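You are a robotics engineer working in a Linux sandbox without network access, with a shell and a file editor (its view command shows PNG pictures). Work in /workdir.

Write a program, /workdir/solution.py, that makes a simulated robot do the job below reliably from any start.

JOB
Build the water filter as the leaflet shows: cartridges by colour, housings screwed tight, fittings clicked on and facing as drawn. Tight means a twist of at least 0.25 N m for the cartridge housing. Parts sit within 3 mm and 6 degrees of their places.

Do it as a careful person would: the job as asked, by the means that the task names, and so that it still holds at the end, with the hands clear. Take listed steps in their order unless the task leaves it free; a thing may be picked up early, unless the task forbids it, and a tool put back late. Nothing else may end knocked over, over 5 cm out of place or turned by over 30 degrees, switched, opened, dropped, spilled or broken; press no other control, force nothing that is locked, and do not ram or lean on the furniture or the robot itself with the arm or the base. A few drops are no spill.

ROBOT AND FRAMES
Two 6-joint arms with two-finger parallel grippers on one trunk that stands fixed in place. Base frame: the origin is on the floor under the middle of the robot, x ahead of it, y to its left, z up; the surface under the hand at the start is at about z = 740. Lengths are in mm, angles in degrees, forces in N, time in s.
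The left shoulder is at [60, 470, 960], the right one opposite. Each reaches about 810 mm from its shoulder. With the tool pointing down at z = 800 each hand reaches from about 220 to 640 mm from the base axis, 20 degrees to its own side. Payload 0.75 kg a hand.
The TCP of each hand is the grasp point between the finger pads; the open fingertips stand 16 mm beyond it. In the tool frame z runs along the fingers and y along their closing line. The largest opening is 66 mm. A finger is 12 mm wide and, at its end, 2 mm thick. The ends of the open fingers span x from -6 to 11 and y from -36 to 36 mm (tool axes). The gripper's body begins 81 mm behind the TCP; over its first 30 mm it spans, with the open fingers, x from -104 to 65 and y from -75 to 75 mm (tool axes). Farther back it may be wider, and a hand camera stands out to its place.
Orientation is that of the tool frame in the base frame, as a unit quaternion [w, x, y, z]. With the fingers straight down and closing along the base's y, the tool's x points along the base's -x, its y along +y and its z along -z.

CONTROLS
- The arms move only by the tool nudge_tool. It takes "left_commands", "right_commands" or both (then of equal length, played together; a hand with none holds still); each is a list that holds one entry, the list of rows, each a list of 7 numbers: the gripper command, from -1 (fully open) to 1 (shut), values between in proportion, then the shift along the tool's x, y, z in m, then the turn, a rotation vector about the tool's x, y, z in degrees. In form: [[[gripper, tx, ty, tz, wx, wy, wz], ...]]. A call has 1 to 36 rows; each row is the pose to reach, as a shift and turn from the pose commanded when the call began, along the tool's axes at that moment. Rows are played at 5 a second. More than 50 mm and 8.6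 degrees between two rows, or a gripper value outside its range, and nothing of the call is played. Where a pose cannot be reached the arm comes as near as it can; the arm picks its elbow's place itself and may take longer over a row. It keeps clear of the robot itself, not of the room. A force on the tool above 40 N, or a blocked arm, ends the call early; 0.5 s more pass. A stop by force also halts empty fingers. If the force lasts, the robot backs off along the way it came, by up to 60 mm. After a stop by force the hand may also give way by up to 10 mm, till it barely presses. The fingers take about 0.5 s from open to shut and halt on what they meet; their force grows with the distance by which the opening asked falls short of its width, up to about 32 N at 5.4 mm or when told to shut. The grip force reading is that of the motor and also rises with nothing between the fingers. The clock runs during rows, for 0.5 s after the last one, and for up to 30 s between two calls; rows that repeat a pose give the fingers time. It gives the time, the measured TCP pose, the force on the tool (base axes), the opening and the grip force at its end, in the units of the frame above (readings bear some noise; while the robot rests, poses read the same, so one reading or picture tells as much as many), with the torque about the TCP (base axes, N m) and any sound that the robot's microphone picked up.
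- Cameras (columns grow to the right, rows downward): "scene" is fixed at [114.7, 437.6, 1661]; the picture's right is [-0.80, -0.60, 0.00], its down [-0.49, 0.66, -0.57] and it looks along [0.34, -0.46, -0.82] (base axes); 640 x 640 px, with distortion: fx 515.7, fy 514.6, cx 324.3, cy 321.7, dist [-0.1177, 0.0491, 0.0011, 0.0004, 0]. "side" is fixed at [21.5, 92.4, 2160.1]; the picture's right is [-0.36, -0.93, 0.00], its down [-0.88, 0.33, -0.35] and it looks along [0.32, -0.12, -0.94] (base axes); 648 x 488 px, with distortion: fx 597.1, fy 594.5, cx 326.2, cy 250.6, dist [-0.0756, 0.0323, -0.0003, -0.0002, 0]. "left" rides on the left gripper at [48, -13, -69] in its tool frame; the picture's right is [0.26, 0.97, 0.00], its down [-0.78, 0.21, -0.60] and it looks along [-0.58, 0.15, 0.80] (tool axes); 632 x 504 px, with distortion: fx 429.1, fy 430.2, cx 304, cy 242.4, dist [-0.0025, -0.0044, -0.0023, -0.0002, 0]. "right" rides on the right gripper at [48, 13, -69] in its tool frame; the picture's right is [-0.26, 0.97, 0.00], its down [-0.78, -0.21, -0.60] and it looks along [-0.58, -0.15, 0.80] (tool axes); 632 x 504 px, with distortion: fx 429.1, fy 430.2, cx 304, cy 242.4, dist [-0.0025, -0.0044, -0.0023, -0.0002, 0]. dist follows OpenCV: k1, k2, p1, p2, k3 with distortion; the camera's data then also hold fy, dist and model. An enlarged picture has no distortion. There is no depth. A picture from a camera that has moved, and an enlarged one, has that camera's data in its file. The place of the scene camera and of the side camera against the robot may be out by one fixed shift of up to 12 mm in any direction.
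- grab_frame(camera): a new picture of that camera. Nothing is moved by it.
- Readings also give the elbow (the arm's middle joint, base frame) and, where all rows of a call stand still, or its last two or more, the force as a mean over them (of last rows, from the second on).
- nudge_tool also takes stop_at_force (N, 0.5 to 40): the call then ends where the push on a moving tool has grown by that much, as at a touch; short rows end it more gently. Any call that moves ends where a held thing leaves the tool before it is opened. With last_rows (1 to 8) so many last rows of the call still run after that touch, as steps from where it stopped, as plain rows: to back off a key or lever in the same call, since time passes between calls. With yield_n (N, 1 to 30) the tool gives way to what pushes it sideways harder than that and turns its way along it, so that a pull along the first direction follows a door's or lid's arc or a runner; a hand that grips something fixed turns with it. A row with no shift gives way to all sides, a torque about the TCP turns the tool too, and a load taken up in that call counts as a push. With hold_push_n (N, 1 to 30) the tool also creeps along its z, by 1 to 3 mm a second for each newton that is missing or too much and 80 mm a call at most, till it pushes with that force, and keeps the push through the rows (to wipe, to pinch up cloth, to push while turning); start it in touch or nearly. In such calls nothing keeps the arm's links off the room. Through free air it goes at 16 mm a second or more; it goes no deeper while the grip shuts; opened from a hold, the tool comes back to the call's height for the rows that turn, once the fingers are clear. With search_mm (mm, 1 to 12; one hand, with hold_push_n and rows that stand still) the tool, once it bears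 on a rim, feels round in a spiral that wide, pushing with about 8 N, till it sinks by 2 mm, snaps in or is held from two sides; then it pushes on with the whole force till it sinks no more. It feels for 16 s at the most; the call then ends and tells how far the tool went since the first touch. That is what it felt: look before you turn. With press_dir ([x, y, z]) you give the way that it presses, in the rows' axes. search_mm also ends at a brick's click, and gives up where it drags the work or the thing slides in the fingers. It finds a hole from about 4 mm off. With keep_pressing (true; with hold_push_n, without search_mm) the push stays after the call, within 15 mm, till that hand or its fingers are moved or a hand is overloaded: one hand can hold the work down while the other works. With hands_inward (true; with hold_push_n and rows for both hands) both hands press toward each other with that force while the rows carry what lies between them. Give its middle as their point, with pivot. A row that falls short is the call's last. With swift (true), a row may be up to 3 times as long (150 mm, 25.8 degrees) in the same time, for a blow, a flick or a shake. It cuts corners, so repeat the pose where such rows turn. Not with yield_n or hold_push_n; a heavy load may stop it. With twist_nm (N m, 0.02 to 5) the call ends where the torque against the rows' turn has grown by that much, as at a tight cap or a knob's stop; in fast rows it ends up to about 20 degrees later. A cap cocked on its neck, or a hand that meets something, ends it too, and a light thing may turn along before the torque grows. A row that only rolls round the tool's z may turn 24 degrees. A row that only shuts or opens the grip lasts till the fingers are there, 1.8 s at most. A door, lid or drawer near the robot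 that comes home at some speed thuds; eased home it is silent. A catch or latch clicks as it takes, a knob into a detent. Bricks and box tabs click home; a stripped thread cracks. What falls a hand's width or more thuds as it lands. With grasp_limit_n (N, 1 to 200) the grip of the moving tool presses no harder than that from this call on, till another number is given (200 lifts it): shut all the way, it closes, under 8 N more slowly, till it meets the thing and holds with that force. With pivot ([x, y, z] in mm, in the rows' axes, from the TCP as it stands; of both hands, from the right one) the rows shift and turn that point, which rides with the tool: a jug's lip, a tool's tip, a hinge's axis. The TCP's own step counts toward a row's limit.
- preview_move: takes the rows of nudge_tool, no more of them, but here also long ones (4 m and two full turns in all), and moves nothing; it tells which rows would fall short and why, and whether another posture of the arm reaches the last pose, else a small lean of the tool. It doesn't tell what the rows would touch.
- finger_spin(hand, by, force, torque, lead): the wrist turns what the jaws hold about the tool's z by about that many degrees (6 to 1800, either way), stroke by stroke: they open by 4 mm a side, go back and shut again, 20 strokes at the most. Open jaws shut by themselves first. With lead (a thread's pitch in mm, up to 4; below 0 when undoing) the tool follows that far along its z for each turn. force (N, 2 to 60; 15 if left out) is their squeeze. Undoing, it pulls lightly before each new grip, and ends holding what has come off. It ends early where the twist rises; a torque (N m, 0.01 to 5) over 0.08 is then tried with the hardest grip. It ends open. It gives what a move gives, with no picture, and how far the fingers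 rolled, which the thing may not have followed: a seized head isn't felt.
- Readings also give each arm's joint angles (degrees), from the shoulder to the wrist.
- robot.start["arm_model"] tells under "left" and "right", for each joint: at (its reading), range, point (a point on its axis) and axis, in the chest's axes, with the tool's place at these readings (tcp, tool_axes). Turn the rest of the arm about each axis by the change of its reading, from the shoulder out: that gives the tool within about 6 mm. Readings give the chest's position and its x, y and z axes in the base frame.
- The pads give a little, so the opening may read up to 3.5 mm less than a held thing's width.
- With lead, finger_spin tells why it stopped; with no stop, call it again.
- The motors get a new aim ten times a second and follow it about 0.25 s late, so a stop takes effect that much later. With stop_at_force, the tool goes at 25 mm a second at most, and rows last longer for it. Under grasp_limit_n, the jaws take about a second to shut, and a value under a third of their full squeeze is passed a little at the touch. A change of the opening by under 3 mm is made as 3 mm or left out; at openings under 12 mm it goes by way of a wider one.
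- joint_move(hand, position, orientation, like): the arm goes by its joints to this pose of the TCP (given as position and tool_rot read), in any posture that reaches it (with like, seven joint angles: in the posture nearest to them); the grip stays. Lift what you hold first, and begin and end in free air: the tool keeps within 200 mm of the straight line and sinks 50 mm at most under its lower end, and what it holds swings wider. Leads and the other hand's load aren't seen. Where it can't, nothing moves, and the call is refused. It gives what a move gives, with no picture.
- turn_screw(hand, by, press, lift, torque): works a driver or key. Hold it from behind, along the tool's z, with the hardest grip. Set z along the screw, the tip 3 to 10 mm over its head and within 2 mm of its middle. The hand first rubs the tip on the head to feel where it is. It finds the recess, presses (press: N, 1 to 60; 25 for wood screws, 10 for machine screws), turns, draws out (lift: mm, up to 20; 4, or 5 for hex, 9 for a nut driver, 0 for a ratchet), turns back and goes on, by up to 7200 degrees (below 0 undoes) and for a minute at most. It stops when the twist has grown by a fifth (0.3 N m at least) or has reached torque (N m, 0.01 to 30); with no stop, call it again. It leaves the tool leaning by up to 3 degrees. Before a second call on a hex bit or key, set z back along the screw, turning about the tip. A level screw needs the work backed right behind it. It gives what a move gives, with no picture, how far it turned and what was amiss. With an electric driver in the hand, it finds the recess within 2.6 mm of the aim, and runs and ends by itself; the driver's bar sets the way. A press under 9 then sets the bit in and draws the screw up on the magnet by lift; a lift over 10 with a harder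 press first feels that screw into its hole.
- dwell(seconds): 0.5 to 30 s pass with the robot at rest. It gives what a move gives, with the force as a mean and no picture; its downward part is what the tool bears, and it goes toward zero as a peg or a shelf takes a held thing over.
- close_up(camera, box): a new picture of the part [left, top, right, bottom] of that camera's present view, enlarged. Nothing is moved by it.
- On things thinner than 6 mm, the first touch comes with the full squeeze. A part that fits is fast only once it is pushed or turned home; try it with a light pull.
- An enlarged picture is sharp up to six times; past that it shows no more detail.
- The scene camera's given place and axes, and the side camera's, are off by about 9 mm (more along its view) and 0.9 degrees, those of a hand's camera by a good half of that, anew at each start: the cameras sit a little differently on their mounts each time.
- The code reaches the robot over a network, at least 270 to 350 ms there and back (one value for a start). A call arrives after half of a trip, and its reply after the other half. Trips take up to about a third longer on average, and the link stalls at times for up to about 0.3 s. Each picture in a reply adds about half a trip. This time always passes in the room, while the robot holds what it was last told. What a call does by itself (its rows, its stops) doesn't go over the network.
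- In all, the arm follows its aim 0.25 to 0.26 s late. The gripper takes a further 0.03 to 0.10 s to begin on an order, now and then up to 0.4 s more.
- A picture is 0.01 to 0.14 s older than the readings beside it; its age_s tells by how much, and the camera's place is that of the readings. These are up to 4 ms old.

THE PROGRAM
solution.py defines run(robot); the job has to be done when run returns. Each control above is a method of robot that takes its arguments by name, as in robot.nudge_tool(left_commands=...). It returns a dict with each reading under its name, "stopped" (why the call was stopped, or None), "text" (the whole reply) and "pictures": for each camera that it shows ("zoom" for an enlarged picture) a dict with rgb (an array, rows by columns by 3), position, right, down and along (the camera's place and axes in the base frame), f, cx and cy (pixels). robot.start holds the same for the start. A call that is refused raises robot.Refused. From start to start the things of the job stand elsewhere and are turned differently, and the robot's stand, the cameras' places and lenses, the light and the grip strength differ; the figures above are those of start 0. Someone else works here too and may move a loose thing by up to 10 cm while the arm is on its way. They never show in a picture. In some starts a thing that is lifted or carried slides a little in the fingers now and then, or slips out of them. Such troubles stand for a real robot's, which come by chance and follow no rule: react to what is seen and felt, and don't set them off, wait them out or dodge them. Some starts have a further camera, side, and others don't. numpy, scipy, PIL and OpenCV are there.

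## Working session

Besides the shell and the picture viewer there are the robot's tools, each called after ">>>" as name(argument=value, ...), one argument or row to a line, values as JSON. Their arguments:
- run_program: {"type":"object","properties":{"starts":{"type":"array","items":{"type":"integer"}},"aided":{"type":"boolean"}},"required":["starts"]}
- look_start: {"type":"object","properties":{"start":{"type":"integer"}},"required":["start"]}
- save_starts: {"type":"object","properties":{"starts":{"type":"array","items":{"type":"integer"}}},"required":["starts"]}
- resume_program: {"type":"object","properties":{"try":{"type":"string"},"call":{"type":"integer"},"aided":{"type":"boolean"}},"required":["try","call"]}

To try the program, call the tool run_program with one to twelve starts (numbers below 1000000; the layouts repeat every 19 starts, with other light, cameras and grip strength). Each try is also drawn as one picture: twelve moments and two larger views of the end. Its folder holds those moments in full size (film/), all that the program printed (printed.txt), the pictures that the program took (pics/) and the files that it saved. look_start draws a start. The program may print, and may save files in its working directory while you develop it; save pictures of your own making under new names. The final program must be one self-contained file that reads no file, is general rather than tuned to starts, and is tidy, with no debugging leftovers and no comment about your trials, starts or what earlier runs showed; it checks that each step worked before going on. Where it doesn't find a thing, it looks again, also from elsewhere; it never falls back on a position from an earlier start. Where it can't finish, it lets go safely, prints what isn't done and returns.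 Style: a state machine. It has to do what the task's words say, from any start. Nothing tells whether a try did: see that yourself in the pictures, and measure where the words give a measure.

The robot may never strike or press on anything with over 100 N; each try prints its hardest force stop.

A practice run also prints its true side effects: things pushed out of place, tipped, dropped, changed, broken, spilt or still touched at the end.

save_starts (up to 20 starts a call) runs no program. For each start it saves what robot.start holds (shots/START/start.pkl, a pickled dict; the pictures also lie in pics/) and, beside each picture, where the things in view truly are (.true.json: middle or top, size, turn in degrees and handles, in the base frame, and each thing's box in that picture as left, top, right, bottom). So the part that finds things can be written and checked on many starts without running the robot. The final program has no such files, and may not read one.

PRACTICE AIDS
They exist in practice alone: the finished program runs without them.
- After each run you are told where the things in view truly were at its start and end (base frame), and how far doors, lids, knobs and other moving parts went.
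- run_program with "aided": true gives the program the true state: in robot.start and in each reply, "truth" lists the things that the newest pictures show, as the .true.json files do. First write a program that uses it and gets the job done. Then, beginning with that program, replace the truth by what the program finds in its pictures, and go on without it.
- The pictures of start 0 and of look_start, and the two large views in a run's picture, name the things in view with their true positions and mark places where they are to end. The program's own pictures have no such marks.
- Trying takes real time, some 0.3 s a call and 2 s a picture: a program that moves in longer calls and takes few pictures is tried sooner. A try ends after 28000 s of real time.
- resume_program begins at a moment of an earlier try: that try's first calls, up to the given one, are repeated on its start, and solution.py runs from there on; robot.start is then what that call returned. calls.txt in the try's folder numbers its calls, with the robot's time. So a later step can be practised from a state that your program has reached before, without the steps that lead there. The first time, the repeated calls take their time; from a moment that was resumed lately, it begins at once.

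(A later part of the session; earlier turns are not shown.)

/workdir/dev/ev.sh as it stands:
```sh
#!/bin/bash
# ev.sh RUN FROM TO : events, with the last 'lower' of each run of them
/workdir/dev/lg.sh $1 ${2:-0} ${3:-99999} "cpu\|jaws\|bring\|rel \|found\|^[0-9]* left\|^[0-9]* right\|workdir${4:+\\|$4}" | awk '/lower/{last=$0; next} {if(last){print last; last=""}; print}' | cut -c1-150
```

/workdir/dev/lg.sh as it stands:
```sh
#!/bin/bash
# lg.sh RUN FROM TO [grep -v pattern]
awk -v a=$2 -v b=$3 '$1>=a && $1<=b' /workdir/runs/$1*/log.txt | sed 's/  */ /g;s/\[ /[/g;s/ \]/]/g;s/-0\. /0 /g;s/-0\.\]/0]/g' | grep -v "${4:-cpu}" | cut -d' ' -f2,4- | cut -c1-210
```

View /workdir/v/a.png

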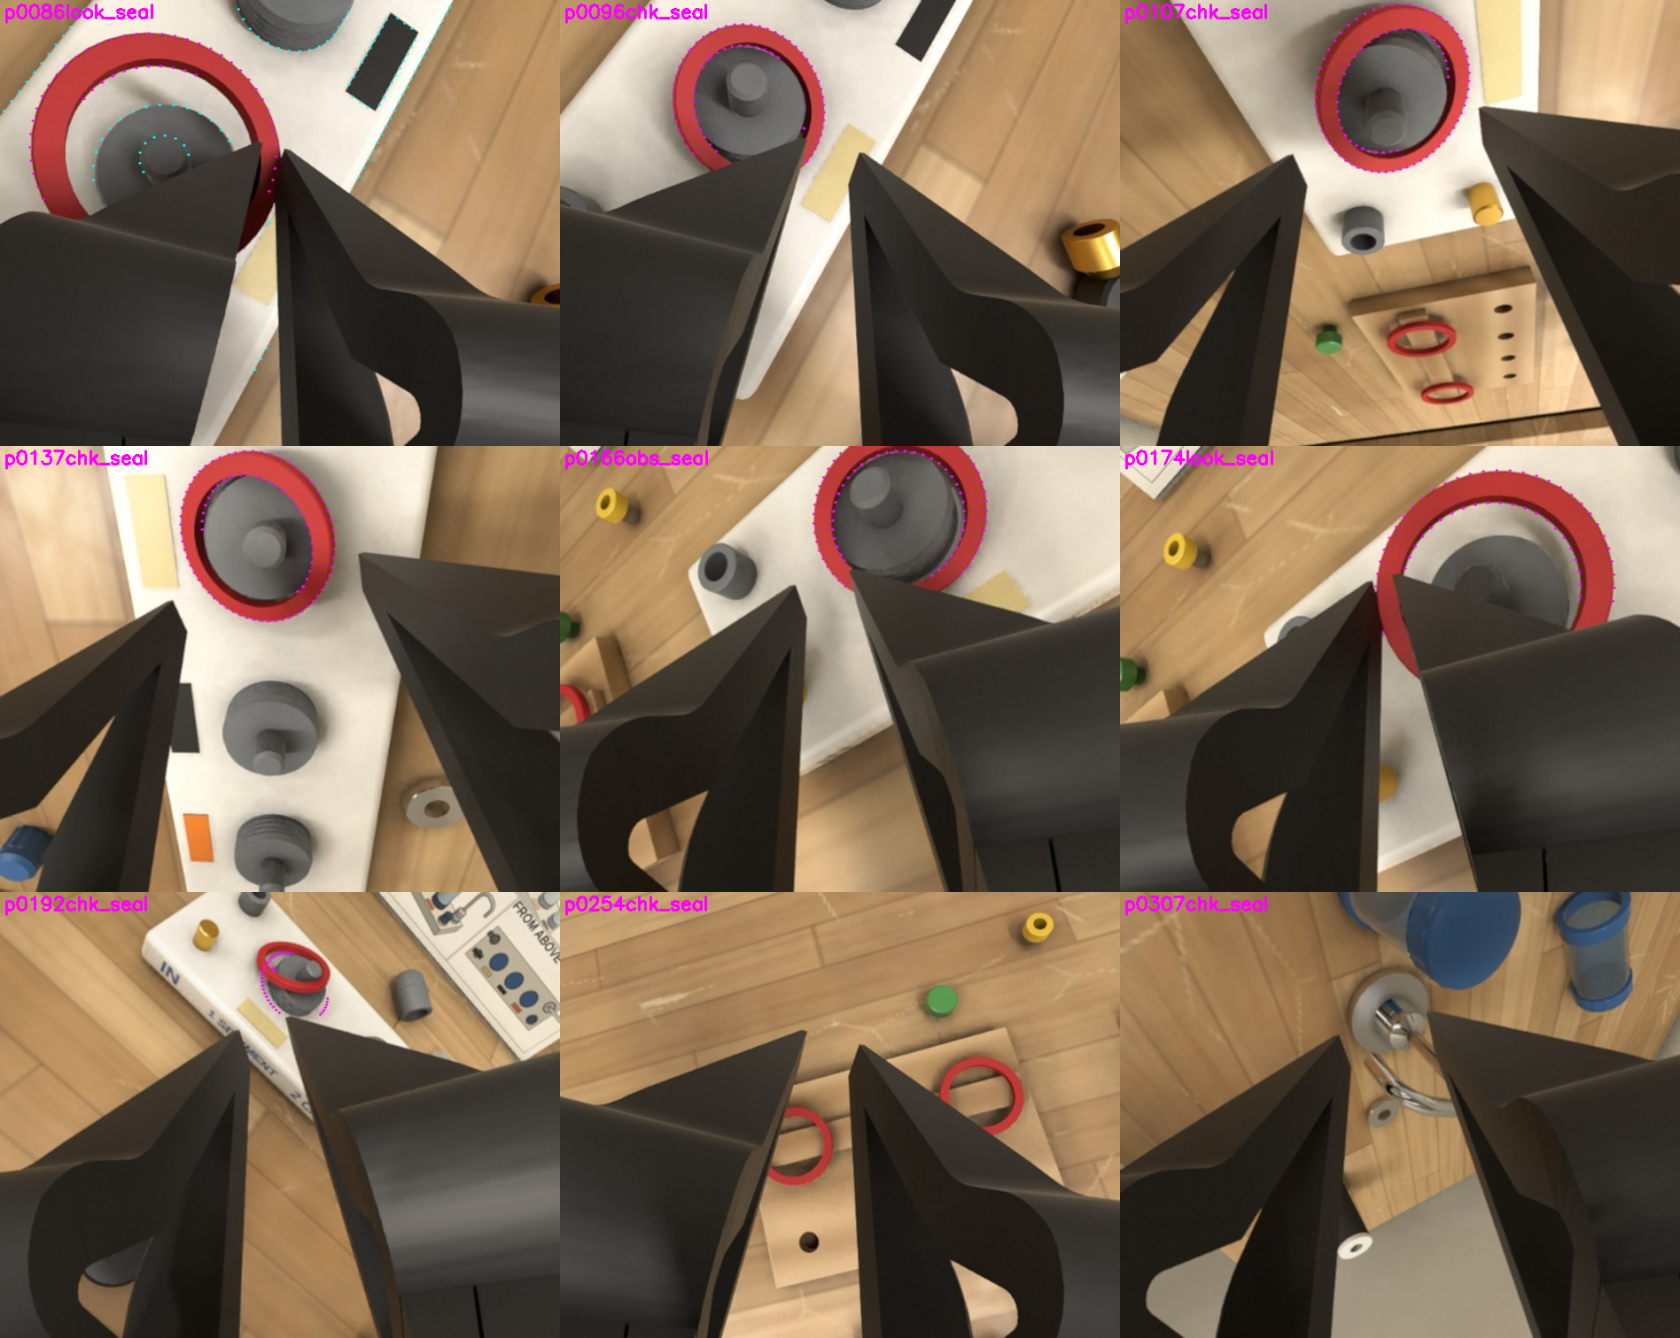

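```bash
cd /workdir && cat src/h_world.py src/e_search.py
```

```text
# ---------------------------------------------------------------- what is where

KIT = ["base", "leaflet", "rack", "seal", "housing", "plug", "cap", "gauge", "strainer", "resin", "carbon",
       "sediment", "elbow", "faucet", "stand", "collar"]
FIXTURES = {"base", "leaflet", "rack", "stand"}
FLOORS = {"seal": (0, 24), "faucet": (0, 7)}
STANDING = np.array([0.01, 0.01, 2, 8, 8, 0.01])
PINNED = np.array([0.5, 0.5, 0.3, 0.15, 0.15, 0.01])
LYING = np.array([0.01, 0.01, 0.1, 0.03, 0.03, 0.01])


def judge(views, kind, T, others, reach=0.0, turns=(0,)):
    """Fits a resting thing in the views that show it best; its quality is the mean of their own fits."""
    shape = SHAPES[kind]
    stiffness = STANDING if abs(T[2, 2]) > 0.99 and kind != "faucet" else LYING
    centre = apply(T, shape.centre)
    views = [view for view in views if view.inside(view.pixels(centre), -shape.size * view.scale(centre) / 2)]
    outlines = [Outline(view, shape, T, others) for view in views]
    worth = [len(o) ** 2 / o.whole * np.sqrt(o.view.scale(centre)) for o in outlines]
    views = [views[i] for i in np.argsort(worth)[::-1][:4] if worth[i] > 0.3 * max(worth)]
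    if views and reach:
        T = search(views, shape, T, reach, (0,) if kind in ROUND and abs(T[2, 2]) > 0.99 else turns, others, 1)[0][1]
    fit = fit_pose(views, shape, T, stiffness, others, reach=6, rounds=5)
    if fit.quality > 0.15:
        fit = fit_pose(views, shape, fit.pose, stiffness, others, anchor=T, rounds=4)
        fits = [fit_pose([view], shape, fit.pose, np.full(6, 0.3), others, reach=3, rounds=3) for view in views]
        fit.seen = sum(own.seen for own in fits)
        fit.quality = sum(own.quality * own.seen for own in fits) / (fit.seen + 0.1)
    return fit


def rocked(views, kind, fit, others):
    """A poor fit of a lying thing tried again with the thing tipped a little: it may rest on something."""
    if fit.pose[2, 2] > 0.9 or not 0.35 < fit.quality < 0.75:
        return fit
    shape = SHAPES[kind]
    tipped = [moved(fit.pose, np.r_[0, 0, 0, axis * 9], apply(fit.pose, shape.centre)) for axis in round_z(*range(0, 360, 60))]
    other = best(judge(views, kind, shifted(T, Z * (TABLE - apply(T, shape.cloud)[:, 2].min())), others, 5) for T in tipped)
    return other if other.quality > fit.quality + 0.03 else fit


def colouring(views, shape, T, others):
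    """How well a shape at a pose has its colours."""
    marks = np.concatenate([view.shows(shape, T, others) for view in views])
    return marks.sum() / (len(marks) + 1)


def facing(views, shape, place, others):
    """The fit of a thing that stands on a pin, where it may have turned any way and may lean a little."""
    poses = place @ pose(R=about(2, np.arange(0, 360, 5))) @ np.array([np.eye(4), LEANING])[:, None]
    scores = np.array([[search(views, shape, T, 2.5, (0,), others, 1)[0][0] for T in row] for row in poses])
    peaks = scores * (scores >= np.roll(scores, 1, 1)) * (scores >= np.roll(scores, -1, 1))
    fits = []
    for T in poses.reshape(-1, 4, 4)[np.argsort(-peaks, None)[:6]]:
        T = fit_pose(views, shape, T, PINNED, others, reach=6, pivot=Z * 7).pose
        own = [fit_pose([view], shape, T, PINNED, others, reach=3, rounds=5, pivot=Z * 7) for view in views]
        sure = np.array([fit.quality ** 2 / (np.linalg.inv(fit.information + np.diag(PINNED))[5, 5] + 0.3) for fit in own])
        turn = sure @ [difference(T, fit.pose)[5] for fit in own] / (sure.sum() + 1e-6)
        seen = sum(fit.seen for fit in own)
        fits.append(Fit(turned(T, turn), sum(fit.quality * fit.seen for fit in own) / (seen + 0.1), seen))
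    return max(fits, key=lambda fit: fit.quality + 0.3 * colouring(views, shape, fit.pose, others))


class Thing:
    """A thing of the kit; it has no pose while it is lost or held, and a seat once it is mounted."""

    def __init__(self, kind):
        self.kind, self.shape = kind, SHAPES[kind]
        self.pose = self.seat = None
        self.travel = 0.0

    @property
    def centre(self):
        return apply(self.pose, self.shape.centre)


class World:
    """The things on the table, as far as they are known."""

    def __init__(self):
        self.things = [Thing(kind) for kind in KIT for _ in range(COUNTS.get(kind, 1))]
        self.base = self.things[0]
        self.inland = None

    @property
    def surveyed(self):
        return self.inland is not None

    def of(self, kind):
        return [thing for thing in self.things if thing.kind == kind]

    def known(self, *but):
        return [thing for thing in self.things if thing.pose is not None and thing not in but]

    def loose(self, *but):
        return [thing for thing in self.known(*but) if not thing.seat and thing.kind not in FIXTURES]

    def missing(self):
        return {thing for thing in self.things if thing.pose is None}

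    def others(self, *but):
        return [(thing.shape, thing.pose) for thing in self.known(*but)]

    def move_base(self, T):
        self.base.pose = levelled(T, TABLE)
        for thing in self.known():
            if thing.seat:
                thing.pose = thing.seat.pose(self.base.pose)

    def overlaps(self, shape, T):
        points = apply(T, shape.marks[::3, :3])
        return any((other.distance(apply(inverse(P), points)) < -1).mean() > 0.12 for other, P in self.others()
                   if norm(apply(P, other.centre) - apply(T, shape.centre)) < other.size + shape.size)

    def covers(self, thing):
        """The loose things that lie on a thing."""
        points = apply(thing.pose, thing.shape.cloud)
        return [other for other in self.loose(thing) if other.centre[2] > thing.centre[2] - 6
                and other.shape.hides(apply(inverse(other.pose), points),
                                      apply(inverse(other.pose), thing.centre + Z * 1e5), 0).any()]

    def locate_base(self, views):
        """Follows the base if it has been pushed."""
        fit = judge(views, "base", self.base.pose, self.others(self.base), 12, range(-4, 5, 2))
        if fit.seen > 0.3:
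            base = fit.pose if fit.quality > 0.5 else spot_base(views)
            if base is not None and norm(difference(self.base.pose, base) * [1, 1, 0, 0, 0, 3]) > 1.5:
                self.move_base(base)

    def locate_stand(self, views):
        """Follows the faucet's stand likewise; if it is not near its place, it is lost."""
        stand = self.of("stand")[0]
        if stand.pose is not None:
            fit = judge(views, "stand", stand.pose, self.others(stand), 15)
            if fit.seen > 0.7:
                stand.pose = levelled(fit.pose, TABLE) if fit.quality > 0.4 else None

    def review(self, views):
        """Brings all things up to date; one that is not in its place is lost."""
        self.locate_base(views)
        self.locate_stand(views)
        for thing in self.loose():
            fit = judge(views, thing.kind, thing.pose, self.others(thing))
            if fit.seen > 0.7:
                thing.pose = fit.pose if fit.quality > 0.45 else None

    def find(self, views, anywhere=False, least=0.48):
        """Looks over the table for things that have no pose; with anywhere, also on the base and the rack."""
        overhead = Overhead(views)
        if not self.surveyed:
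            self.inland = overhead.table(self.base.pose[:3, 3])
        explained = set(self.of("rack") + [self.base] * anywhere)
        for kind in KIT * 2:
            wanted = [thing for thing in self.of(kind) if thing.pose is None]
            if wanted:
                for thing in set(self.known()) - explained:
                    overhead.explain(thing.shape, thing.pose)
                    explained.add(thing)
                for fit in self.sightings(overhead, kind, len(wanted), anywhere):
                    if wanted and fit.quality > least and not self.overlaps(SHAPES[kind], fit.pose):
                        thing = wanted.pop()
                        thing.pose = rocked(views, kind, fit, self.others()).pose
                        if kind == "faucet" and thing.pose[2, 2] > 0.9:
                            thing.travel = STAND_PIN

    def sightings(self, overhead, kind, count, anywhere):
        """Fits of a kind of thing at its likeliest places, best first."""
        free = PLACES[..., 0] > self.base.pose[0, 3] + 100 if kind == "leaflet" else self.inland > 20
        floors = [(TABLE + height, free) for height in FLOORS.get(kind, (0,))]
        for host, height in ((self.base, DECK), (self.of("rack")[0], 16)):
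            if anywhere and kind not in FIXTURES and host.pose is not None:
                level = np.dstack([PLACES, np.full(free.shape, TABLE + 8)])
                floors.append((TABLE + height, host.shape.distance(apply(inverse(host.pose), level)) < 0))
        rests = [1, 2] if kind == "faucet" else range(len(RESTS[kind]))
        reach, more = 18 if kind in ("faucet", "stand") else 5, 9 if kind == "faucet" else 5
        guesses = [guess for rest in rests for floor, where in floors
                   for guess in overhead.candidates(kind, rest, more + count, where, floor)]
        guesses = [(score, T) for score, T in guesses if score > 0.15 and not self.overlaps(SHAPES[kind], T)]
        guesses.sort(key=lambda guess: -guess[0])
        stand = self.of("stand")[0].pose
        if kind == "faucet" and stand is not None:
            guesses[1:1] = [(0.5, stand @ ON_STAND @ pose(R=about(2, turn)) @ LEANING) for turn in range(0, 360, 20)]
        fits = [(score, judge(overhead.views, kind, T, self.others(), reach, range(-15, 16, 5)))
                for score, T in guesses[:5 * more] if score > 0.4 * guesses[0][0]]
        fits.sort(key=lambda pair: -pair[1].quality - 0.3 * pair[0] - 0.08 * (pair[1].pose[2, 2] > 0.99))
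        return [fit for _, fit in fits]


class Terrain:
    """Height maps of the things and the robot's deck, widened by four margins; beside the table may be walls."""

    def __init__(self, world, *but, more=()):
        height = np.full(np.multiply(PLACES.shape[:2], 2), 0 if world.surveyed else 130, np.float32)
        for shape, T in [*world.others(*but), *more]:
            points = apply(T, shape.cloud)
            rows, columns = cells(np.array([points.min(0) - 2, points.max(0) + 4]), 2)
            patch = height[slice(*rows), slice(*columns)]
            if patch.size:
                places = (np.moveaxis(np.indices(patch.shape), 0, -1) + [rows[0], columns[0]]) * CELL / 2 + CORNER
                places = np.c_[places.reshape(-1, 2), np.full(patch.size, TABLE)]
                into = inverse(T)
                top = shape.crossing(apply(into, places), apply(into, places.mean(0) + Z * 1e5), 0) * 1e5
                np.maximum(patch, top.reshape(patch.shape), out=patch, casting="unsafe")
        along = world.inland[60:120].any(0) if world.surveyed else abs(PLACES[0, :, 1]) < 640
        beside = cv2.dilate(np.uint8(along)[None], np.ones((1, 19)))[0] == 0
        height[np.repeat(PLACES[:, 0, 0] < 188, 2)] = 110
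        height[:, np.repeat(beside, 2)] = 900
        self.maps = TABLE + np.array([cv2.dilate(height, cv2.getStructuringElement(cv2.MORPH_ELLIPSE, (size, size)))
                                      for size in (3, 5, 11, 21)])
        self.room = cv2.distanceTransform(np.uint8(height == 0), cv2.DIST_L2, 5) * CELL / 2

    def gap(self, points, margin):
        """How far points are above the map of a margin."""
        return points[..., 2] - self.maps[(margin, *cells(points, 2))]


class Evidence:
    """Maps of a shrunk view of where it has edges of each direction."""

    def __init__(self, view, zoom):
        self.view, self.zoom = view, zoom
        image = cv2.resize(view.rgb.astype(np.float32), None, fx=self.zoom, fy=self.zoom, interpolation=cv2.INTER_AREA)
        image = cv2.GaussianBlur(image, (0, 0), 0.6)
        self.height, self.width = image.shape[:2]
        gx, gy = (cv2.Sobel(image, cv2.CV_32F, *order) / 4 for order in ((1, 0), (0, 1)))
        xx, xy, yy = dot(gx, gx), dot(gx, gy), dot(gy, gy)
        strength = np.minimum(np.sqrt(xx + yy) * 160 / (image.mean(2) + 40) / 30, 1)
        direction = np.arctan2(2 * xy, xx - yy)
        disc = cv2.getStructuringElement(cv2.MORPH_ELLIPSE, (5, 5))
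        maps = [strength * np.maximum(np.cos(direction - k * np.pi / 6), 0) ** 3 for k in range(12)]
        self.edges = np.stack([cv2.dilate(np.uint8(m * 255), disc) for m in maps])

    def scores(self, shape, T, shifts, others=()):
        """How well the shape fits at pose T after each of the level shifts."""
        outline = Outline(self.view, shape, T, others)
        if len(outline) < 12:
            return np.zeros(len(shifts))
        pick = np.unique(np.linspace(0, len(outline) - 1, 90).astype(int))
        pixels, normals = outline.pixels[pick], outline.normals[pick]
        rates = np.stack([self.view.pixels(outline.points[pick] + e) - pixels for e in (X, Y)])
        at = ((pixels + np.tensordot(shifts, rates, 1) + 0.5) * self.zoom).astype(int)
        column, row = np.clip(at[..., 0], 0, self.width - 1), np.clip(at[..., 1], 0, self.height - 1)
        direction = np.round(heading(normals) / 15).astype(int) % 12
        return self.edges[direction, row, column].mean(1) / 255 * np.sqrt(len(outline) / outline.whole)


evidence = lru_cache(24)(Evidence)


def grid(reach, spacing):
    steps = np.arange(-round(reach / spacing), round(reach / spacing) + 1) * spacing
    return np.stack(np.meshgrid(steps, steps), -1).reshape(-1, 2).astype(float)


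def turned(T, degrees, point=(0, 0, 0)):
    """Pose T turned about the vertical through a point of its body."""
    return moved(T, np.r_[0, 0, 0, 0, 0, degrees], apply(T, point))


def search(views, shape, T, reach, turns=(0,), others=(), count=3):
    """The likeliest poses of a shape, shifted level and turned from T, best first."""
    scales = [view.scale(apply(T, shape.centre)) for view in views]
    maps = [evidence(view, 0.7 ** max(0, round(np.log(1.1 / scale) / np.log(0.7)))) for view, scale in zip(views, scales)]
    shifts = grid(reach, 2.5)
    poses = [turned(T, degrees, shape.centre) for degrees in turns]
    scores = np.array([sum(m.scores(shape, P, shifts, others) for m in maps) for P in poses])
    found = []
    for _ in range(count):
        turn, shift = np.unravel_index(scores.argmax(), scores.shape)
        found.append((scores[turn, shift], shifted(poses[turn], np.r_[shifts[shift], 0])))
        scores[:, norm(shifts - shifts[shift]) < 8] = -1
    return found


CELL = 4.0
CORNER = np.array([160.0, -840.0])
PLACES = np.moveaxis(np.indices((190, 420)), 0, -1) * CELL + CORNER


def cells(points, split=1):
    """Indices into maps over the table, whose cells may be split."""
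    return tuple(np.clip(((points[..., i] - CORNER[i]) * (split / CELL) + 0.5).astype(int), 0, PLACES.shape[i] * split - 1)
                 for i in (0, 1))


class Overhead:
    """Maps over the table of the colours that some views show at each height."""

    def __init__(self, views):
        self.views, self.tints, self.masks, self.weights, self.shown, self.maps = views, [], [], [], {}, {}
        for view in views:
            small = cv2.resize(view.rgb, None, fx=0.5, fy=0.5, interpolation=cv2.INTER_AREA)
            self.tints.append(view.tints(small))
            self.masks.append(np.full(small.shape[:2], 255, np.uint8))
            for shape, T in view.screens:
                self.blank(view, self.masks[-1], shape, T)
            rays = np.dstack([PLACES, np.full(PLACES.shape[:2], TABLE + 20)]) - view.eye
            ahead = dot(unit(rays), view.pose[:3, 2]) > 0.2
            self.weights.append(np.float32(ahead * np.minimum(-rays[..., 2] / norm(rays) / 0.8, 1) ** 3 / 255))

    @staticmethod
    def blank(view, mask, shape, T):
        for solid in shape.solids:
            points = apply(T, solid.points)
            points = points[(points - view.eye) @ view.pose[:3, 2] > 5]
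            if len(points):
                outline = cv2.convexHull(np.clip(view.pixels(points) / 2, -9999, 9999).astype(np.int32))
                cv2.fillConvexPoly(mask, outline, 0)
                cv2.polylines(mask, [outline], True, 0, 3)

    @staticmethod
    def sign_of(tints, colour):
        """How far tints speak for a colour; for chrome, all that is not wood does a little."""
        match = likeness(tints, colour)
        return (match + 1 - likeness(tints, COLOURS.index("wood"))) / 2 if COLOURS[colour] == "chrome" else match

    def explain(self, shape, T):
        """Leaves out the pixels of a thing that is known."""
        self.maps.clear()
        for view, mask in zip(self.views, self.masks):
            self.blank(view, mask, shape, T)

    def level(self, colour, height):
        """The share of the views that show the colour at each place of a level."""
        if colour not in self.shown:
            self.shown[colour] = [np.uint8(self.sign_of(tints, colour) * 255) for tints in self.tints]
        if (colour, height) not in self.maps:
            votes, count = 0.0, 0.25
            for view, shown, mask, weight in zip(self.views, self.shown[colour], self.masks, self.weights):
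                (fx, fy), (cx, cy) = view.focal / 2, view.middle / 2 - 0.25
                axes = np.c_[Y * CELL, X * CELL, np.r_[CORNER, height] - view.eye]
                warp = np.array([[fx, 0, cx], [0, fy, cy], [0, 0, 1]]) @ view.pose[:3, :3].T @ axes
                shown, mask = (cv2.warpPerspective(image, warp, weight.shape[::-1], flags=cv2.WARP_INVERSE_MAP | 1)
                               for image in (shown & mask, mask))
                votes, count = votes + shown * weight, count + mask * weight
            self.maps[colour, height] = votes / count
        return self.maps[colour, height]

    def table(self, on_it):
        """How far each place lies within the table top that bears a given point."""
        wood = np.uint8(self.level(COLOURS.index("wood"), TABLE) > 0.72)
        wood = cv2.morphologyEx(wood, cv2.MORPH_OPEN, np.ones((5, 5)))
        _, labels = cv2.connectedComponents(wood)
        near = labels[(norm(PLACES - on_it[:2]) < 420) & (labels > 0)]
        top = np.isin(labels, near).astype(np.uint8)
        cv2.fillConvexPoly(top, cv2.convexHull(cv2.findNonZero(top)), 1)
        return cv2.distanceTransform(np.pad(top, 1), cv2.DIST_L2, 5)[1:-1, 1:-1] * CELL

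    def candidates(self, kind, rest, count, free=True, floor=TABLE):
        """The likeliest poses of a thing that rests in a given way, as (score, pose)."""
        points, colours, weights = probes(kind, rest)
        plain = kind in ROUND and abs(RESTS[kind][rest][2, 2]) > 0.99
        yaws = np.arange(0, 360, 360 if plain else np.clip(350 // SHAPES[kind].size, 3, 15))
        size, pad = PLACES.shape[:2], int(norm(points[:, :2]).max() / CELL) + 2
        keys = list(zip(colours, (np.round((points[:, 2] + floor - TABLE) / 8) * 8 + TABLE)))
        levels = {key: np.pad(self.level(*key), pad) for key in set(keys)}
        scores = np.zeros((len(yaws), *size), np.float32)
        for score, yaw in zip(scores, yaws):
            offsets = np.round(points @ about(2, yaw).T / CELL).astype(int) + pad
            for (i, j, _), key, weight in zip(offsets, keys, weights):
                score += levels[key][i:i + size[0], j:j + size[1]] * weight
        scores *= free
        found, reach = [], int(min(0.6 * SHAPES[kind].size, 40) / CELL) + 1
        for _ in range(count):
            turn, i, j = np.unravel_index(scores.argmax(), scores.shape)
            found.append((scores[turn, i, j],
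                          pose(np.r_[PLACES[i, j], floor], about(2, yaws[turn])) @ RESTS[kind][rest]))
            scores[abs(wrap(yaws - yaws[turn])) < 70, max(i - reach, 0):i + reach, max(j - reach, 0):j + reach] = 0
        return found


@lru_cache(None)
def probes(kind, rest):
    """Points on a resting thing that should show their colour, and beside it that should not."""
    shape, T = SHAPES[kind], RESTS[kind][rest]
    chance = np.random.default_rng(0)
    marks = shape.marks[shape.marks[:, 3] > COLOURS.index("wood")]
    marks = marks[~shape.hides(marks[:, :3], apply(inverse(T), Z * 1e4), -3.5)]
    shares = {colour: np.sqrt((marks[:, 3] == colour).sum()) for colour in set(marks[:, 3])}
    rows = []
    for colour, share in shares.items():
        share /= sum(shares.values())
        points = apply(T, chance.permutation(marks[marks[:, 3] == colour, :3])[:int(3 + 30 * share)])
        rows += [(*point, colour, share / len(points)) for point in points]
    rows = np.array(rows)
    beside = np.repeat(rows, 24, 0)
    beside[:, :3] += about(2, chance.uniform(0, 360, len(beside)))[..., 0] * chance.uniform(8, 30, (len(beside), 1))
    column = np.stack([np.c_[beside[:, :2], np.full(len(beside), z)] for z in np.linspace(0, rows[:, 2].max(), 12)])
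    gap = shape.distance(apply(inverse(T), column)).min(0)
    beside = chance.permutation(beside[(gap > 5) & (gap < 14)])[:24]
    beside[:, 4] = -0.8 / max(len(beside), 1)
    rows = np.vstack([rows, beside])
    return rows[:, :3], rows[:, 3].astype(int), rows[:, 4].astype(np.float32)
```

```bash
cd /workdir && cat src/i_planner.py; sed -n '/^RESTS/,$p' src/c_parts.py; grep -n "seal" src/c_parts.py
```

```text
# ---------------------------------------------------------------- planning

BACK = 45.0
BULGES = np.array([[-104, 0, -120], [68, 0, -85], [0, 76, -85], [0, -76, -85]])


# Where a thing may be gripped: point, closing lines, width, depth on the pads, cost.
SITES = {
    **{name: [((0, 0, 73), [Y], 36, 6, 0), ((0, 0, 46), [Y], 36, 6, 0.6)] for name in STATIONS},
    "housing": [((0, 0, 100), [Y], 55, 6, 0), ((0, 0, 58), [Y], 50.5, 6, 0.3), ((0, 0, 58), [Y], 50.5, 12, 0.9),
                ((0, 0, 8), [Y], 55.4, 8, 0.7)],
    "seal": [((0, 24.8, 2.3), [Y], 6, 10.5, 0), ((0, 24.8, 2.3), [Y], 6, 13.5, 1.5)],
    "plug": [((0, 0, 15.5), [Y], 22.8, 12.5, 0), ((0, 0, 17), [Y], 22.8, 13, 0.5)],
    "strainer": [((0, 0, 18), [Y], 19.6, 12.5, 0), ((0, 0, 19.5), [Y], 19.6, 13, 0.5)],
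    "cap": [((0, 0, 14), [Y], 29, 9, 0), ((0, 0, 19), [Y], 29, 13, 0.8)],
    "collar": [((0, 0, 5.5), [Y], 35.6, 12.5, 0), ((0, 0, 7), [Y], 35.6, 13, 0.5)],
    "gauge": [((0, 0, 45), [X], 42, 10.5, 0), ((0, 0, 47), [Y], 16.2, 8, 0), ((0, 0, 12), round_z(), 26, 11, 0.6),
              ((0, 0, 45), round_y(-50, -35, -18, 18, 35, 50), 42, 11.5, 0.5)],
    "elbow": [((0, 0, 29), round_z(75, 90, 105), 31, 8, 0), ((-8, 0, 33.8), [X], 47.3, 12.5, 0.8),
              ((0, 0, 13), round_z(), 31, 10, 0.4), ((0, 0, 22), [Z], 44, 10, 0.8)],
    "faucet": [((0, 0, 40), round_z(), 10.8, 11.5, 0), ((0, 0, 52), round_z(), 10.8, 11.5, 0.5),
               ((0, 0, 80), round_z(), 10.8, 12, 0.9), ((0, 0, 17), round_z(), 32, 9, 0),
               ((33, 0, 124.8), [Z], 10.8, 12.5, 3)],
}
STOPOVER_RESTS = {"housing": [0, 1], "gauge": [0, 1], "elbow": [0, 1, 2], "faucet": [1, 2], "strainer": [0, 1],
                  **{name: [0, 1] for name in STATIONS}}


@lru_cache(None)
def hand_cloud(hand, opening):
    """Points on a hand, and for each the margin that it has to keep."""
    solids = hand_shape(hand, opening).solids
    points = np.vstack([solid.surface(7.0 if index < 2 else 18.0) for index, solid in enumerate(solids)])
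    points = points[(points[:, 2] > -25) | (np.arange(len(points)) % 3 == 0) | (points[:, 2] < -74)]
    points = np.random.default_rng(0).permutation(points).astype(np.float32)
    return points, (points[:, 2] < -25).astype(int)


@lru_cache(None)
def grasps(kind):
    """Tool poses in the frame of a thing that the open hand can enter, with width, opening and cost."""
    found = []
    for point, lines, width, depth, cost in SITES[kind]:
        opening = min(round(width) + (8 if kind == "seal" else 12), OPEN)
        points = hand_shape("left", opening).cloud
        points = np.vstack([points[points[:, 2] > -130] - Z * back for back in (0, 12, 25)])
        shut = fingers_shape(round(width) + 4).cloud
        margin = np.where((shut[:, 2] < -12) & (kind == "elbow"), 3.5, 0.5)
        for line, slant, flip in product(lines, range(-180, 180, 5 if kind in ROUND else 10), (0, 180)):
            R = align(Y, line) @ about(1, 180 + slant) @ about(2, flip)
            T = pose(point - R @ [TIP[0], 0, depth], R)
            if (SHAPES[kind].distance(apply(T, shut)) > margin).all() and SHAPES[kind].distance(apply(T, points)).min() > 2.5:
                found.append((T, width, opening, cost))
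    return tuple(map(np.array, zip(*found)))


def clearance_cost(hand, tools, opening, terrain):
    """The cost of the hand's nearness to things at these poses; infinite where it would touch."""
    points, margins = hand_cloud(hand, opening)
    cost = np.zeros(len(tools))
    for part in (slice(0, 40), slice(40, None)):
        for index in np.array_split(np.flatnonzero(cost < np.inf), len(tools) // 2000 + 1):
            at = apply(tools[index].astype(np.float32), points[part])
            for wider, (least, price) in enumerate((((-2.6, 3), np.inf), ((0.5, 7), 1.2), ((1.5, 14), 0.4))):
                near = (terrain.gap(at, margins[part] + wider) < np.take(least, margins[part])).any(1)
                cost[index[near]] = np.maximum(cost[index[near]], price)
                index, at = index[~near], at[~near]
    return cost


def forearm_gap(hand, q, terrain):
    """How far the forearm stays above the things."""
    _, elbow, wrist, _ = chain(hand, q)
    return terrain.gap(np.linspace(wrist, elbow, 10)[1:7], 3).min(0) - 40


def posture_cost(arm, tools):
    """The cost of the arm's posture at these poses; infinite where it has none."""
    q = arm.joints(tools)
    lean = angle(tools[..., :3, 2], -Z)
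    gaze = angle(tools[..., :3, :3] @ arm.mount[:3, 2], -Z)
    cost = ((lean / 50) ** 2 + (np.maximum(gaze - 60, 0) / 35) ** 2 + (tools[..., 2, 1] / 0.45) ** 2
            + (np.maximum(62 - q[..., 2], 0) / 20) ** 2
            + (np.maximum(28 - q[..., 4], 0) / 12) ** 2 + (np.maximum(12 - joint_margin(q), 0) / 8) ** 2)
    cramped = norm(apply(tools, BULGES) - SHOULDER[arm.hand]).min(-1) < 115
    return np.where((joint_margin(q) > 1.5) & (lean < 95) & ~cramped, cost, np.inf)


def tool_cost(arm, tools, opening, lift, terrain):
    """The cost of working at these poses, coming along the tool and leaving upward or the other way round."""
    cost = posture_cost(arm, tools)
    index = np.flatnonzero(cost < np.inf)
    behind = tools[index] @ pose(-Z * BACK)
    reached = np.minimum(joint_margin(arm.joints(behind)), joint_margin(arm.joints(shifted(tools[index], Z * lift))))
    cost[index[(reached < 0.5) | (forearm_gap(arm.hand, arm.joints(tools[index]), terrain) < 0)]] = np.inf
    for back in (0, BACK):
        index = np.flatnonzero(cost < np.inf)
        cost[index] += clearance_cost(arm.hand, tools[index] @ pose(-Z * back), opening, terrain)
    return cost


class Places:
    """Places for a thing, each with the poses that are as good as one another there."""

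    def __init__(self, poses, travel=0.0, host=None, cost=0.0):
        self.poses, self.travel, self.host, self.cost = np.array(poses), travel, host, cost

    def costs(self, arm, holds, openings, terrain):
        """The cost of each place, pose and hold."""
        cost = np.full((*self.poses.shape[:2], len(holds)), np.inf)
        tilts = (self.poses[0, :, None] @ holds)[..., 2, :3]
        level = ((abs(tilts[..., 1]) < 0.66) & (tilts[..., 2] < 0.1)).any(0)
        for opening in set(openings[level]):
            index = np.flatnonzero(level & (openings == opening))
            tools = self.poses[:, :, None] @ holds[index]
            cost[..., index] = tool_cost(arm, tools.reshape(-1, 4, 4), opening, self.travel + 25,
                                         terrain).reshape(tools.shape[:3])
        return cost


def equivalents(kind, T, step=10):
    """The poses that look like T: a round thing may be turned about its axis."""
    if kind not in ROUND:
        return T[None]
    if abs(T[2, 2]) > 0.9:
        return T @ pose(R=about(2, np.arange(0, 360, step)))
    across = unit(np.cross(Z, T[:3, 2]))
    return pose(T[:3, 3], np.c_[np.cross(across, T[:3, 2]), across, T[:3, 2]] @ about(2, np.arange(-40, 41, 10)))


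def stopovers(world, thing, terrain, away_from=None):
    """Places on the table, or on the stand, where a thing can wait."""
    kind, turns = thing.kind, pose(R=about(2, np.arange(0, 360, 30)))
    room = np.minimum(terrain.room[::2, ::2], world.inland - 25)
    room[(PLACES[..., 0] < 280) | (np.min([norm(PLACES - at[:2]) for at in SHOULDER.values()], 0) > 620)] = 0
    if away_from is not None:
        room[norm(PLACES - away_from[:2]) < 190] = 0
    spots = []
    while room.max() > 25 and len(spots) < 70:
        spots.append(PLACES[np.unravel_index(room.argmax(), room.shape)])
        room[norm(PLACES - spots[-1]) < 35 + 0.1 * abs(spots[-1][1])] = 0
    spots = pose(np.c_[np.reshape(spots, (-1, 2)), np.full(len(spots), TABLE)])
    found = []
    for index in STOPOVER_RESTS.get(kind, [0]):
        poses = shifted(spots[:, None] @ turns @ RESTS[kind][index], Z * 3 * (kind == "seal"))
        points = apply(poses, thing.shape.cloud[::3])
        free = (terrain.room[cells(points, 2)] > 12).all(-1) & (world.inland[cells(points)] > 30).all(-1)
        if kind in ROUND and index == 0:
            poses = [equivalents(kind, T, 20) for T in poses[free.all(1), 0]]
        else:
            poses = poses[free][:, None]
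        if len(poses):
            found.append(Places(poses, cost=0.5 * (index > 0)))
    stand = world.of("stand")[0]
    if kind == "faucet" and stand.pose is not None:
        found.append(Places((levelled(stand.pose, TABLE) @ ON_STAND @ turns)[:, None], STAND_PIN, stand, 1.5))
    return found


class Transfer:
    """One move of a thing: the arm, the hold, the pose it is taken at, and where it goes."""

    def __init__(self, arm, hold, width, opening, source, places, poses, cost):
        self.arm, self.hold, self.width, self.opening = arm, hold, width, opening
        self.source, self.places, self.poses, self.cost = source, places, poses, cost


def refuge(arm, world, thing, hold, width, opening):
    """The transfer that puts a held thing down where that is easiest, or None."""
    terrain, options = Terrain(world), []
    for places in stopovers(world, thing, terrain):
        for rise in (0, 8):
            cost = Places(shifted(places.poses, Z * rise), places.travel).costs(arm, hold[None], np.array([opening]), terrain)
            cost = cost.min((1, 2)) + places.cost + rise
            options.append((cost.min(), places, shifted(places.poses[cost.argmin()], Z * rise)))
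    cost, places, poses = min(options, key=lambda option: option[0], default=(np.inf, None, None))
    return Transfer(arm, hold, width, opening, None, places, poses, cost) if cost < np.inf else None


def pick_cost(arms, thing, terrain):
    """The cost of taking a thing with each of its equivalent poses, each arm and each hold. A housing is
    heavy enough to swing down in fingers that hold it by one end."""
    holds, _, openings, _ = grasps(thing.kind)
    source = Places([equivalents(thing.kind, thing.pose)], thing.travel)
    lever = norm(apply(thing.pose @ holds, TIP / 2)[:, :2] - thing.centre[:2]) * (thing.kind == "housing")
    return np.stack([source.costs(arm, holds, openings, terrain)[0] for arm in arms], 1) + (lever / 27) ** 2


def plan(arms, world, thing, goal, terrain, ahead=None, away_from=None):
    """The first transfer of the cheapest chain that brings a thing to the goal, or None. Given the
    terrain that lies ahead, the thing is only brought to where it can wait for that time."""
    holds, widths, openings, own = grasps(thing.kind)

    def step(places):
        costs = [places.costs(arm, holds, openings, ahead or terrain).min(1) for arm in arms]
        return np.stack(costs, 1) + places.cost + own

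    first = pick_cost(arms, thing, terrain)
    if first.min() == np.inf:
        return None
    stops, onward = [goal], step(goal)
    if ahead or (first.min(0) + onward).min() > 4.5:
        stops += stopovers(world, thing, ahead or terrain, away_from)
        steps = np.concatenate([onward, *map(step, stops[1:])])
        rest = np.r_[0, np.full(len(steps) - 1, np.inf)]
        for _ in range(3):
            rest = np.minimum(rest, 3 + (steps + (steps + rest[:, None, None]).min(0)).min((1, 2)))
        rest[0] = np.inf if ahead else 0
        onward = steps + rest[:, None, None]
    total = first.min(0) + onward
    if total.min() == np.inf:
        return None
    place, hand, hold = np.unravel_index(total.argmin(), total.shape)
    places, poses = [(places, poses) for places in stops for poses in places.poses][place]
    source = equivalents(thing.kind, thing.pose)[first[:, hand, hold].argmin()]
    return Transfer(arms[hand], holds[hold], widths[hold], openings[hold], source, places, poses, total.min())
RESTS = {kind: [resting(kind, *way) for way in [(0, 0), *TIPPED.get(kind, [])]] for kind in SHAPES}
ON_STAND, STAND_PIN = pose(Z * 10.4), 14.3
LEANING = pose(Z * 1.8, about(1, 4.5))

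OPEN = 66.0
TIP = np.array([3.0, 0, 16])
FINGER = np.array([(x, y, z) for z, xs, ys in (
    (16.3, (-1, 8), (0, 2)), (-30, (-17, 21), (4,)), (-30, (-9, 13), (25,)), (-47, (-24, 28), (5.5,)),
    (-47, (-20, 24), (28.5,)), (-73, (-24, 28), (8, 28.5))) for x in xs for y in ys])


@lru_cache(None)
def fingers_shape(width):
    return Shape(solids=[Hull((FINGER + Y * width / 2) * [1, sign, 1]) for sign in (1, -1)]).finish()


@lru_cache(None)
def hand_shape(hand, width):
    side = 13 if hand == "right" else -13
    return Shape(solids=fingers_shape(width).solids + [
        Hull.box((-25, 24), (-76, 76), (-100, -73)),
        Hull([(x, side + y, z) for x, z in ((56, -66), (38, -79), (68, -83), (51, -96)) for y in (-13, 13)]),
        Hull.box((-40, 55), (-24, 24), (-135, -95)),
        Hull.box((-104, -40), (-26, 26), (-140, -95)),
        Cylinder(np.eye(4), 38, -220, -135)]).finish()
100:    "seal": Shape().lathe([(21.9, 1), (21.9, 0), (27.7, 0), (27.7, 4.6), (21.9, 4.6), (21.9, 0), (23, 0)],
114:ROUND = {*STATIONS, "housing", "seal", "plug", "strainer", "cap", "collar", "stand"}
117:COUNTS = {"seal": 3, "plug": 3, "housing": 3, "collar": 2}
```

```bash
cd /workdir && grep -c "left the tool" runs/0[34]*/log.txt | grep -v ":0"; dev/lg.sh 046_start44 73 92; echo; dev/ev.sh 046_start44 715 830 "turn\|host\|load"; echo; dev/lg.sh 046_start45 80 112; echo;  dev/ev.sh 046_start45 680 700
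```

```text
runs/034_start34/log.txt:2
runs/043_start24/log.txt:2
runs/046_start42/log.txt:2
73 observe seal q0.84 s0.59 n1 [-0.2 -0.2 -0.1 0. 0. 0.]
76 jaws 0 -> 0.0 [2.4 -1.9 1.3]
77 jaws 14 -> 14.1 [1.3 -0.5 -0.2]
78 MISHAP pick the fingers missed the seal
78 RECOVER
80 jaws 26.1 -> 25.9 [0.3 0.5 0.3]
86 locate q0.89 s1.23 [0 0 -0.8 -0.1 0. -0.1] 
86 TRANSFER seal left from [543. 310. 767.] tilt 0 at 1 lean 20 w 6 -> SEAT [479. -13. 789.] tilt 0 lean 20 cost 1.2
87 jaws 14 -> 14.1 [-0.4 0.3 0.2]
90 observe seal q0.85 s0.64 n1 [3.8 1.7 -0.3 0. 0. 0.]

733 lower 3.1 F0.0 [-0.4 -0.3 8.1 0 0.4 0.] F [-14.2 -5.8 8.5] w 50.2
734 !! the right tool went since the first touch: [-3.1, 2.7, 0.9]
735 !! stopped in row 2 (right hand): the force on the tool changed by as much as was asked; the commanded pose now lies on the row's line, as far alo
735 SEEK [-3.3 2.6 1.1]
748 lower 5.6 F0.0 [1.6 -0.1 10.6 0.2 0. -0.2] F [3.2 -0.9 6.5] w 50.1
749 !! stopped in row 6 (right hand): it sank and bears again, or is held from two sides; the commanded pose is now the measured one the right tool we
749 SEEK [0.6 -2.9 -4.6]
763 lower -0.3 F0.0 [1.8 -1.1 4.4 -0.1 0.3 -1.] F [0.1 -0.8 5.1] w 50.1
764 !! the right tool went since the first touch: [0.3, 0.0, -0.7]
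765 !! stopped in row 3 (right hand): the force on the tool changed by as much as was asked; the commanded pose now lies on the row's line, as far alo
765 SEEK [0.2 -0.1 -0.7]
773 lower 1.1 F0.0 [1. 1.1 8.2 0.3 -0.2 -0.1] F [-8.5 -3.4 6.8] w 49.8
775 MISHAP mount the housing does not go on
775 RECOVER
781 lower -3.0 F0.0 [0.8 0.4 -1.9 0. 0 0.] F [-8. 0.6 3.5] w 49.8
785 observe housing q0.77 s0.74 n1 [5.9 4.9 -2.7 0.3 0.6 0.7]
785 TRANSFER housing right from [682. -531. 765.] tilt 89 at 54 lean 34 w 50.5 -> SEAT [466. -187. 779.] tilt 0 lean 55 cost 2.1
788 observe housing q0.71 s0.74 n1 [1.1 -0.6 -0.8 -0.2 -0.4 0]
814 lower 2.7 F0.0 [0.6 0. 7.6 0. -0.2 -0.2] F [-8.1 -3.7 7.9] w 49.4
815 !! the right tool went since the first touch: [0.1, -0.5, -0.3]
816 !! stopped in row 2 (right hand): the force on the tool changed by as much as was asked; the commanded pose now lies on the row's line, as far alo
816 SEEK [0.4 -0.8 -0.3]
822 lower -2.0 F0.0 [-0.3 0.5 3.2 0. 0 0.1] F [-12.2 -5.8 9.2] w 49.4
825 TIGHTEN

81 jaws 0 -> 6.1 [0.7 -0.7 0.5]
83 load seal q0.74 s0.61 [-0.7 -0.3 1.6 -0.2 0.9 0] w 6.2
86 load seal q0.78 s0.62 [0.2 0.6 0.5 -0.3 0.2 -0.1] w 6.2
86 host base q0.93 s0.28 n1 [0.2 0.7 0.5 -0.1 0.1 0.]
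86 rel [-2.4 -0.3 24.8 0.1 0.3 -0.2]
90 MISHAP mount the hand is held up
90 RECOVER
95 load seal q0.79 s0.60 [0.4 -0.3 0.5 0.2 0.2 -0.1] w 6.2
96 bring [0. 0. 6.] miss [0.8 -0.3 0.4 0 0 -0.2] n 1
97 lower -3.0 F0.0 [0.4 -1. -2.8 -0.1 -0.2 -0.2] F [-3.5 0.3 2.2] w 6.2
99 jaws 14 -> 14.2 [-0.1 -0.3 0.1]
101 observe seal q0.59 s0.82 n3 [2.9 -0.4 -0.8 -0.1 -0.1 0.1]
101 TRANSFER seal left from [351. 352. 752.] tilt 0 at 1 lean 40 w 6 -> SEAT [493. -111. 789.] tilt 0 lean 40 cost 4.9
102 jaws 14 -> 14.2 [2. -0.4 1.7]
104 observe seal q0.61 s0.82 n3 [0 -1.1 -1. -0.1 0 -0.2]
107 jaws 0 -> 4.8 [-0.8 -0.3 -1.]
109 load seal q0.61/0.93 s0.53 [0.6 0 -6.7 -1.5 -0.8 2.1] w 5.0
112 load seal q1.00 s0.51 [-0.2 0.1 -0.3 0. 0.1 0] w 5.0
112 host base q0.94 s0.29 n1 [0.2 0.4 0.1 -0.1 0.1 0.1]
112 rel [2.9 -1.2 26.7 -0.1 -0.3 0.]

681 locate q0.74 s0.31 [0.1 -0.5 0.7 0 -0.1 -0.4] 
681 TRANSFER strainer left from [394. -14. 750.] tilt 0 at 18 lean 40 w 19.6 -> SEAT [522. -44. 771.] tilt 0 lean 40 cost 1.7
685 observe strainer q0.11 s1.00 n5 [-22.6 -22.9 0. 0 0. 110.]
685 MISHAP pick the strainer is not where it was
685 RECOVER
693 locate q0.80 s0.51 [-1.5 0.4 -0.3 0. -0.2 -0.5] moved
693 SEARCH
```

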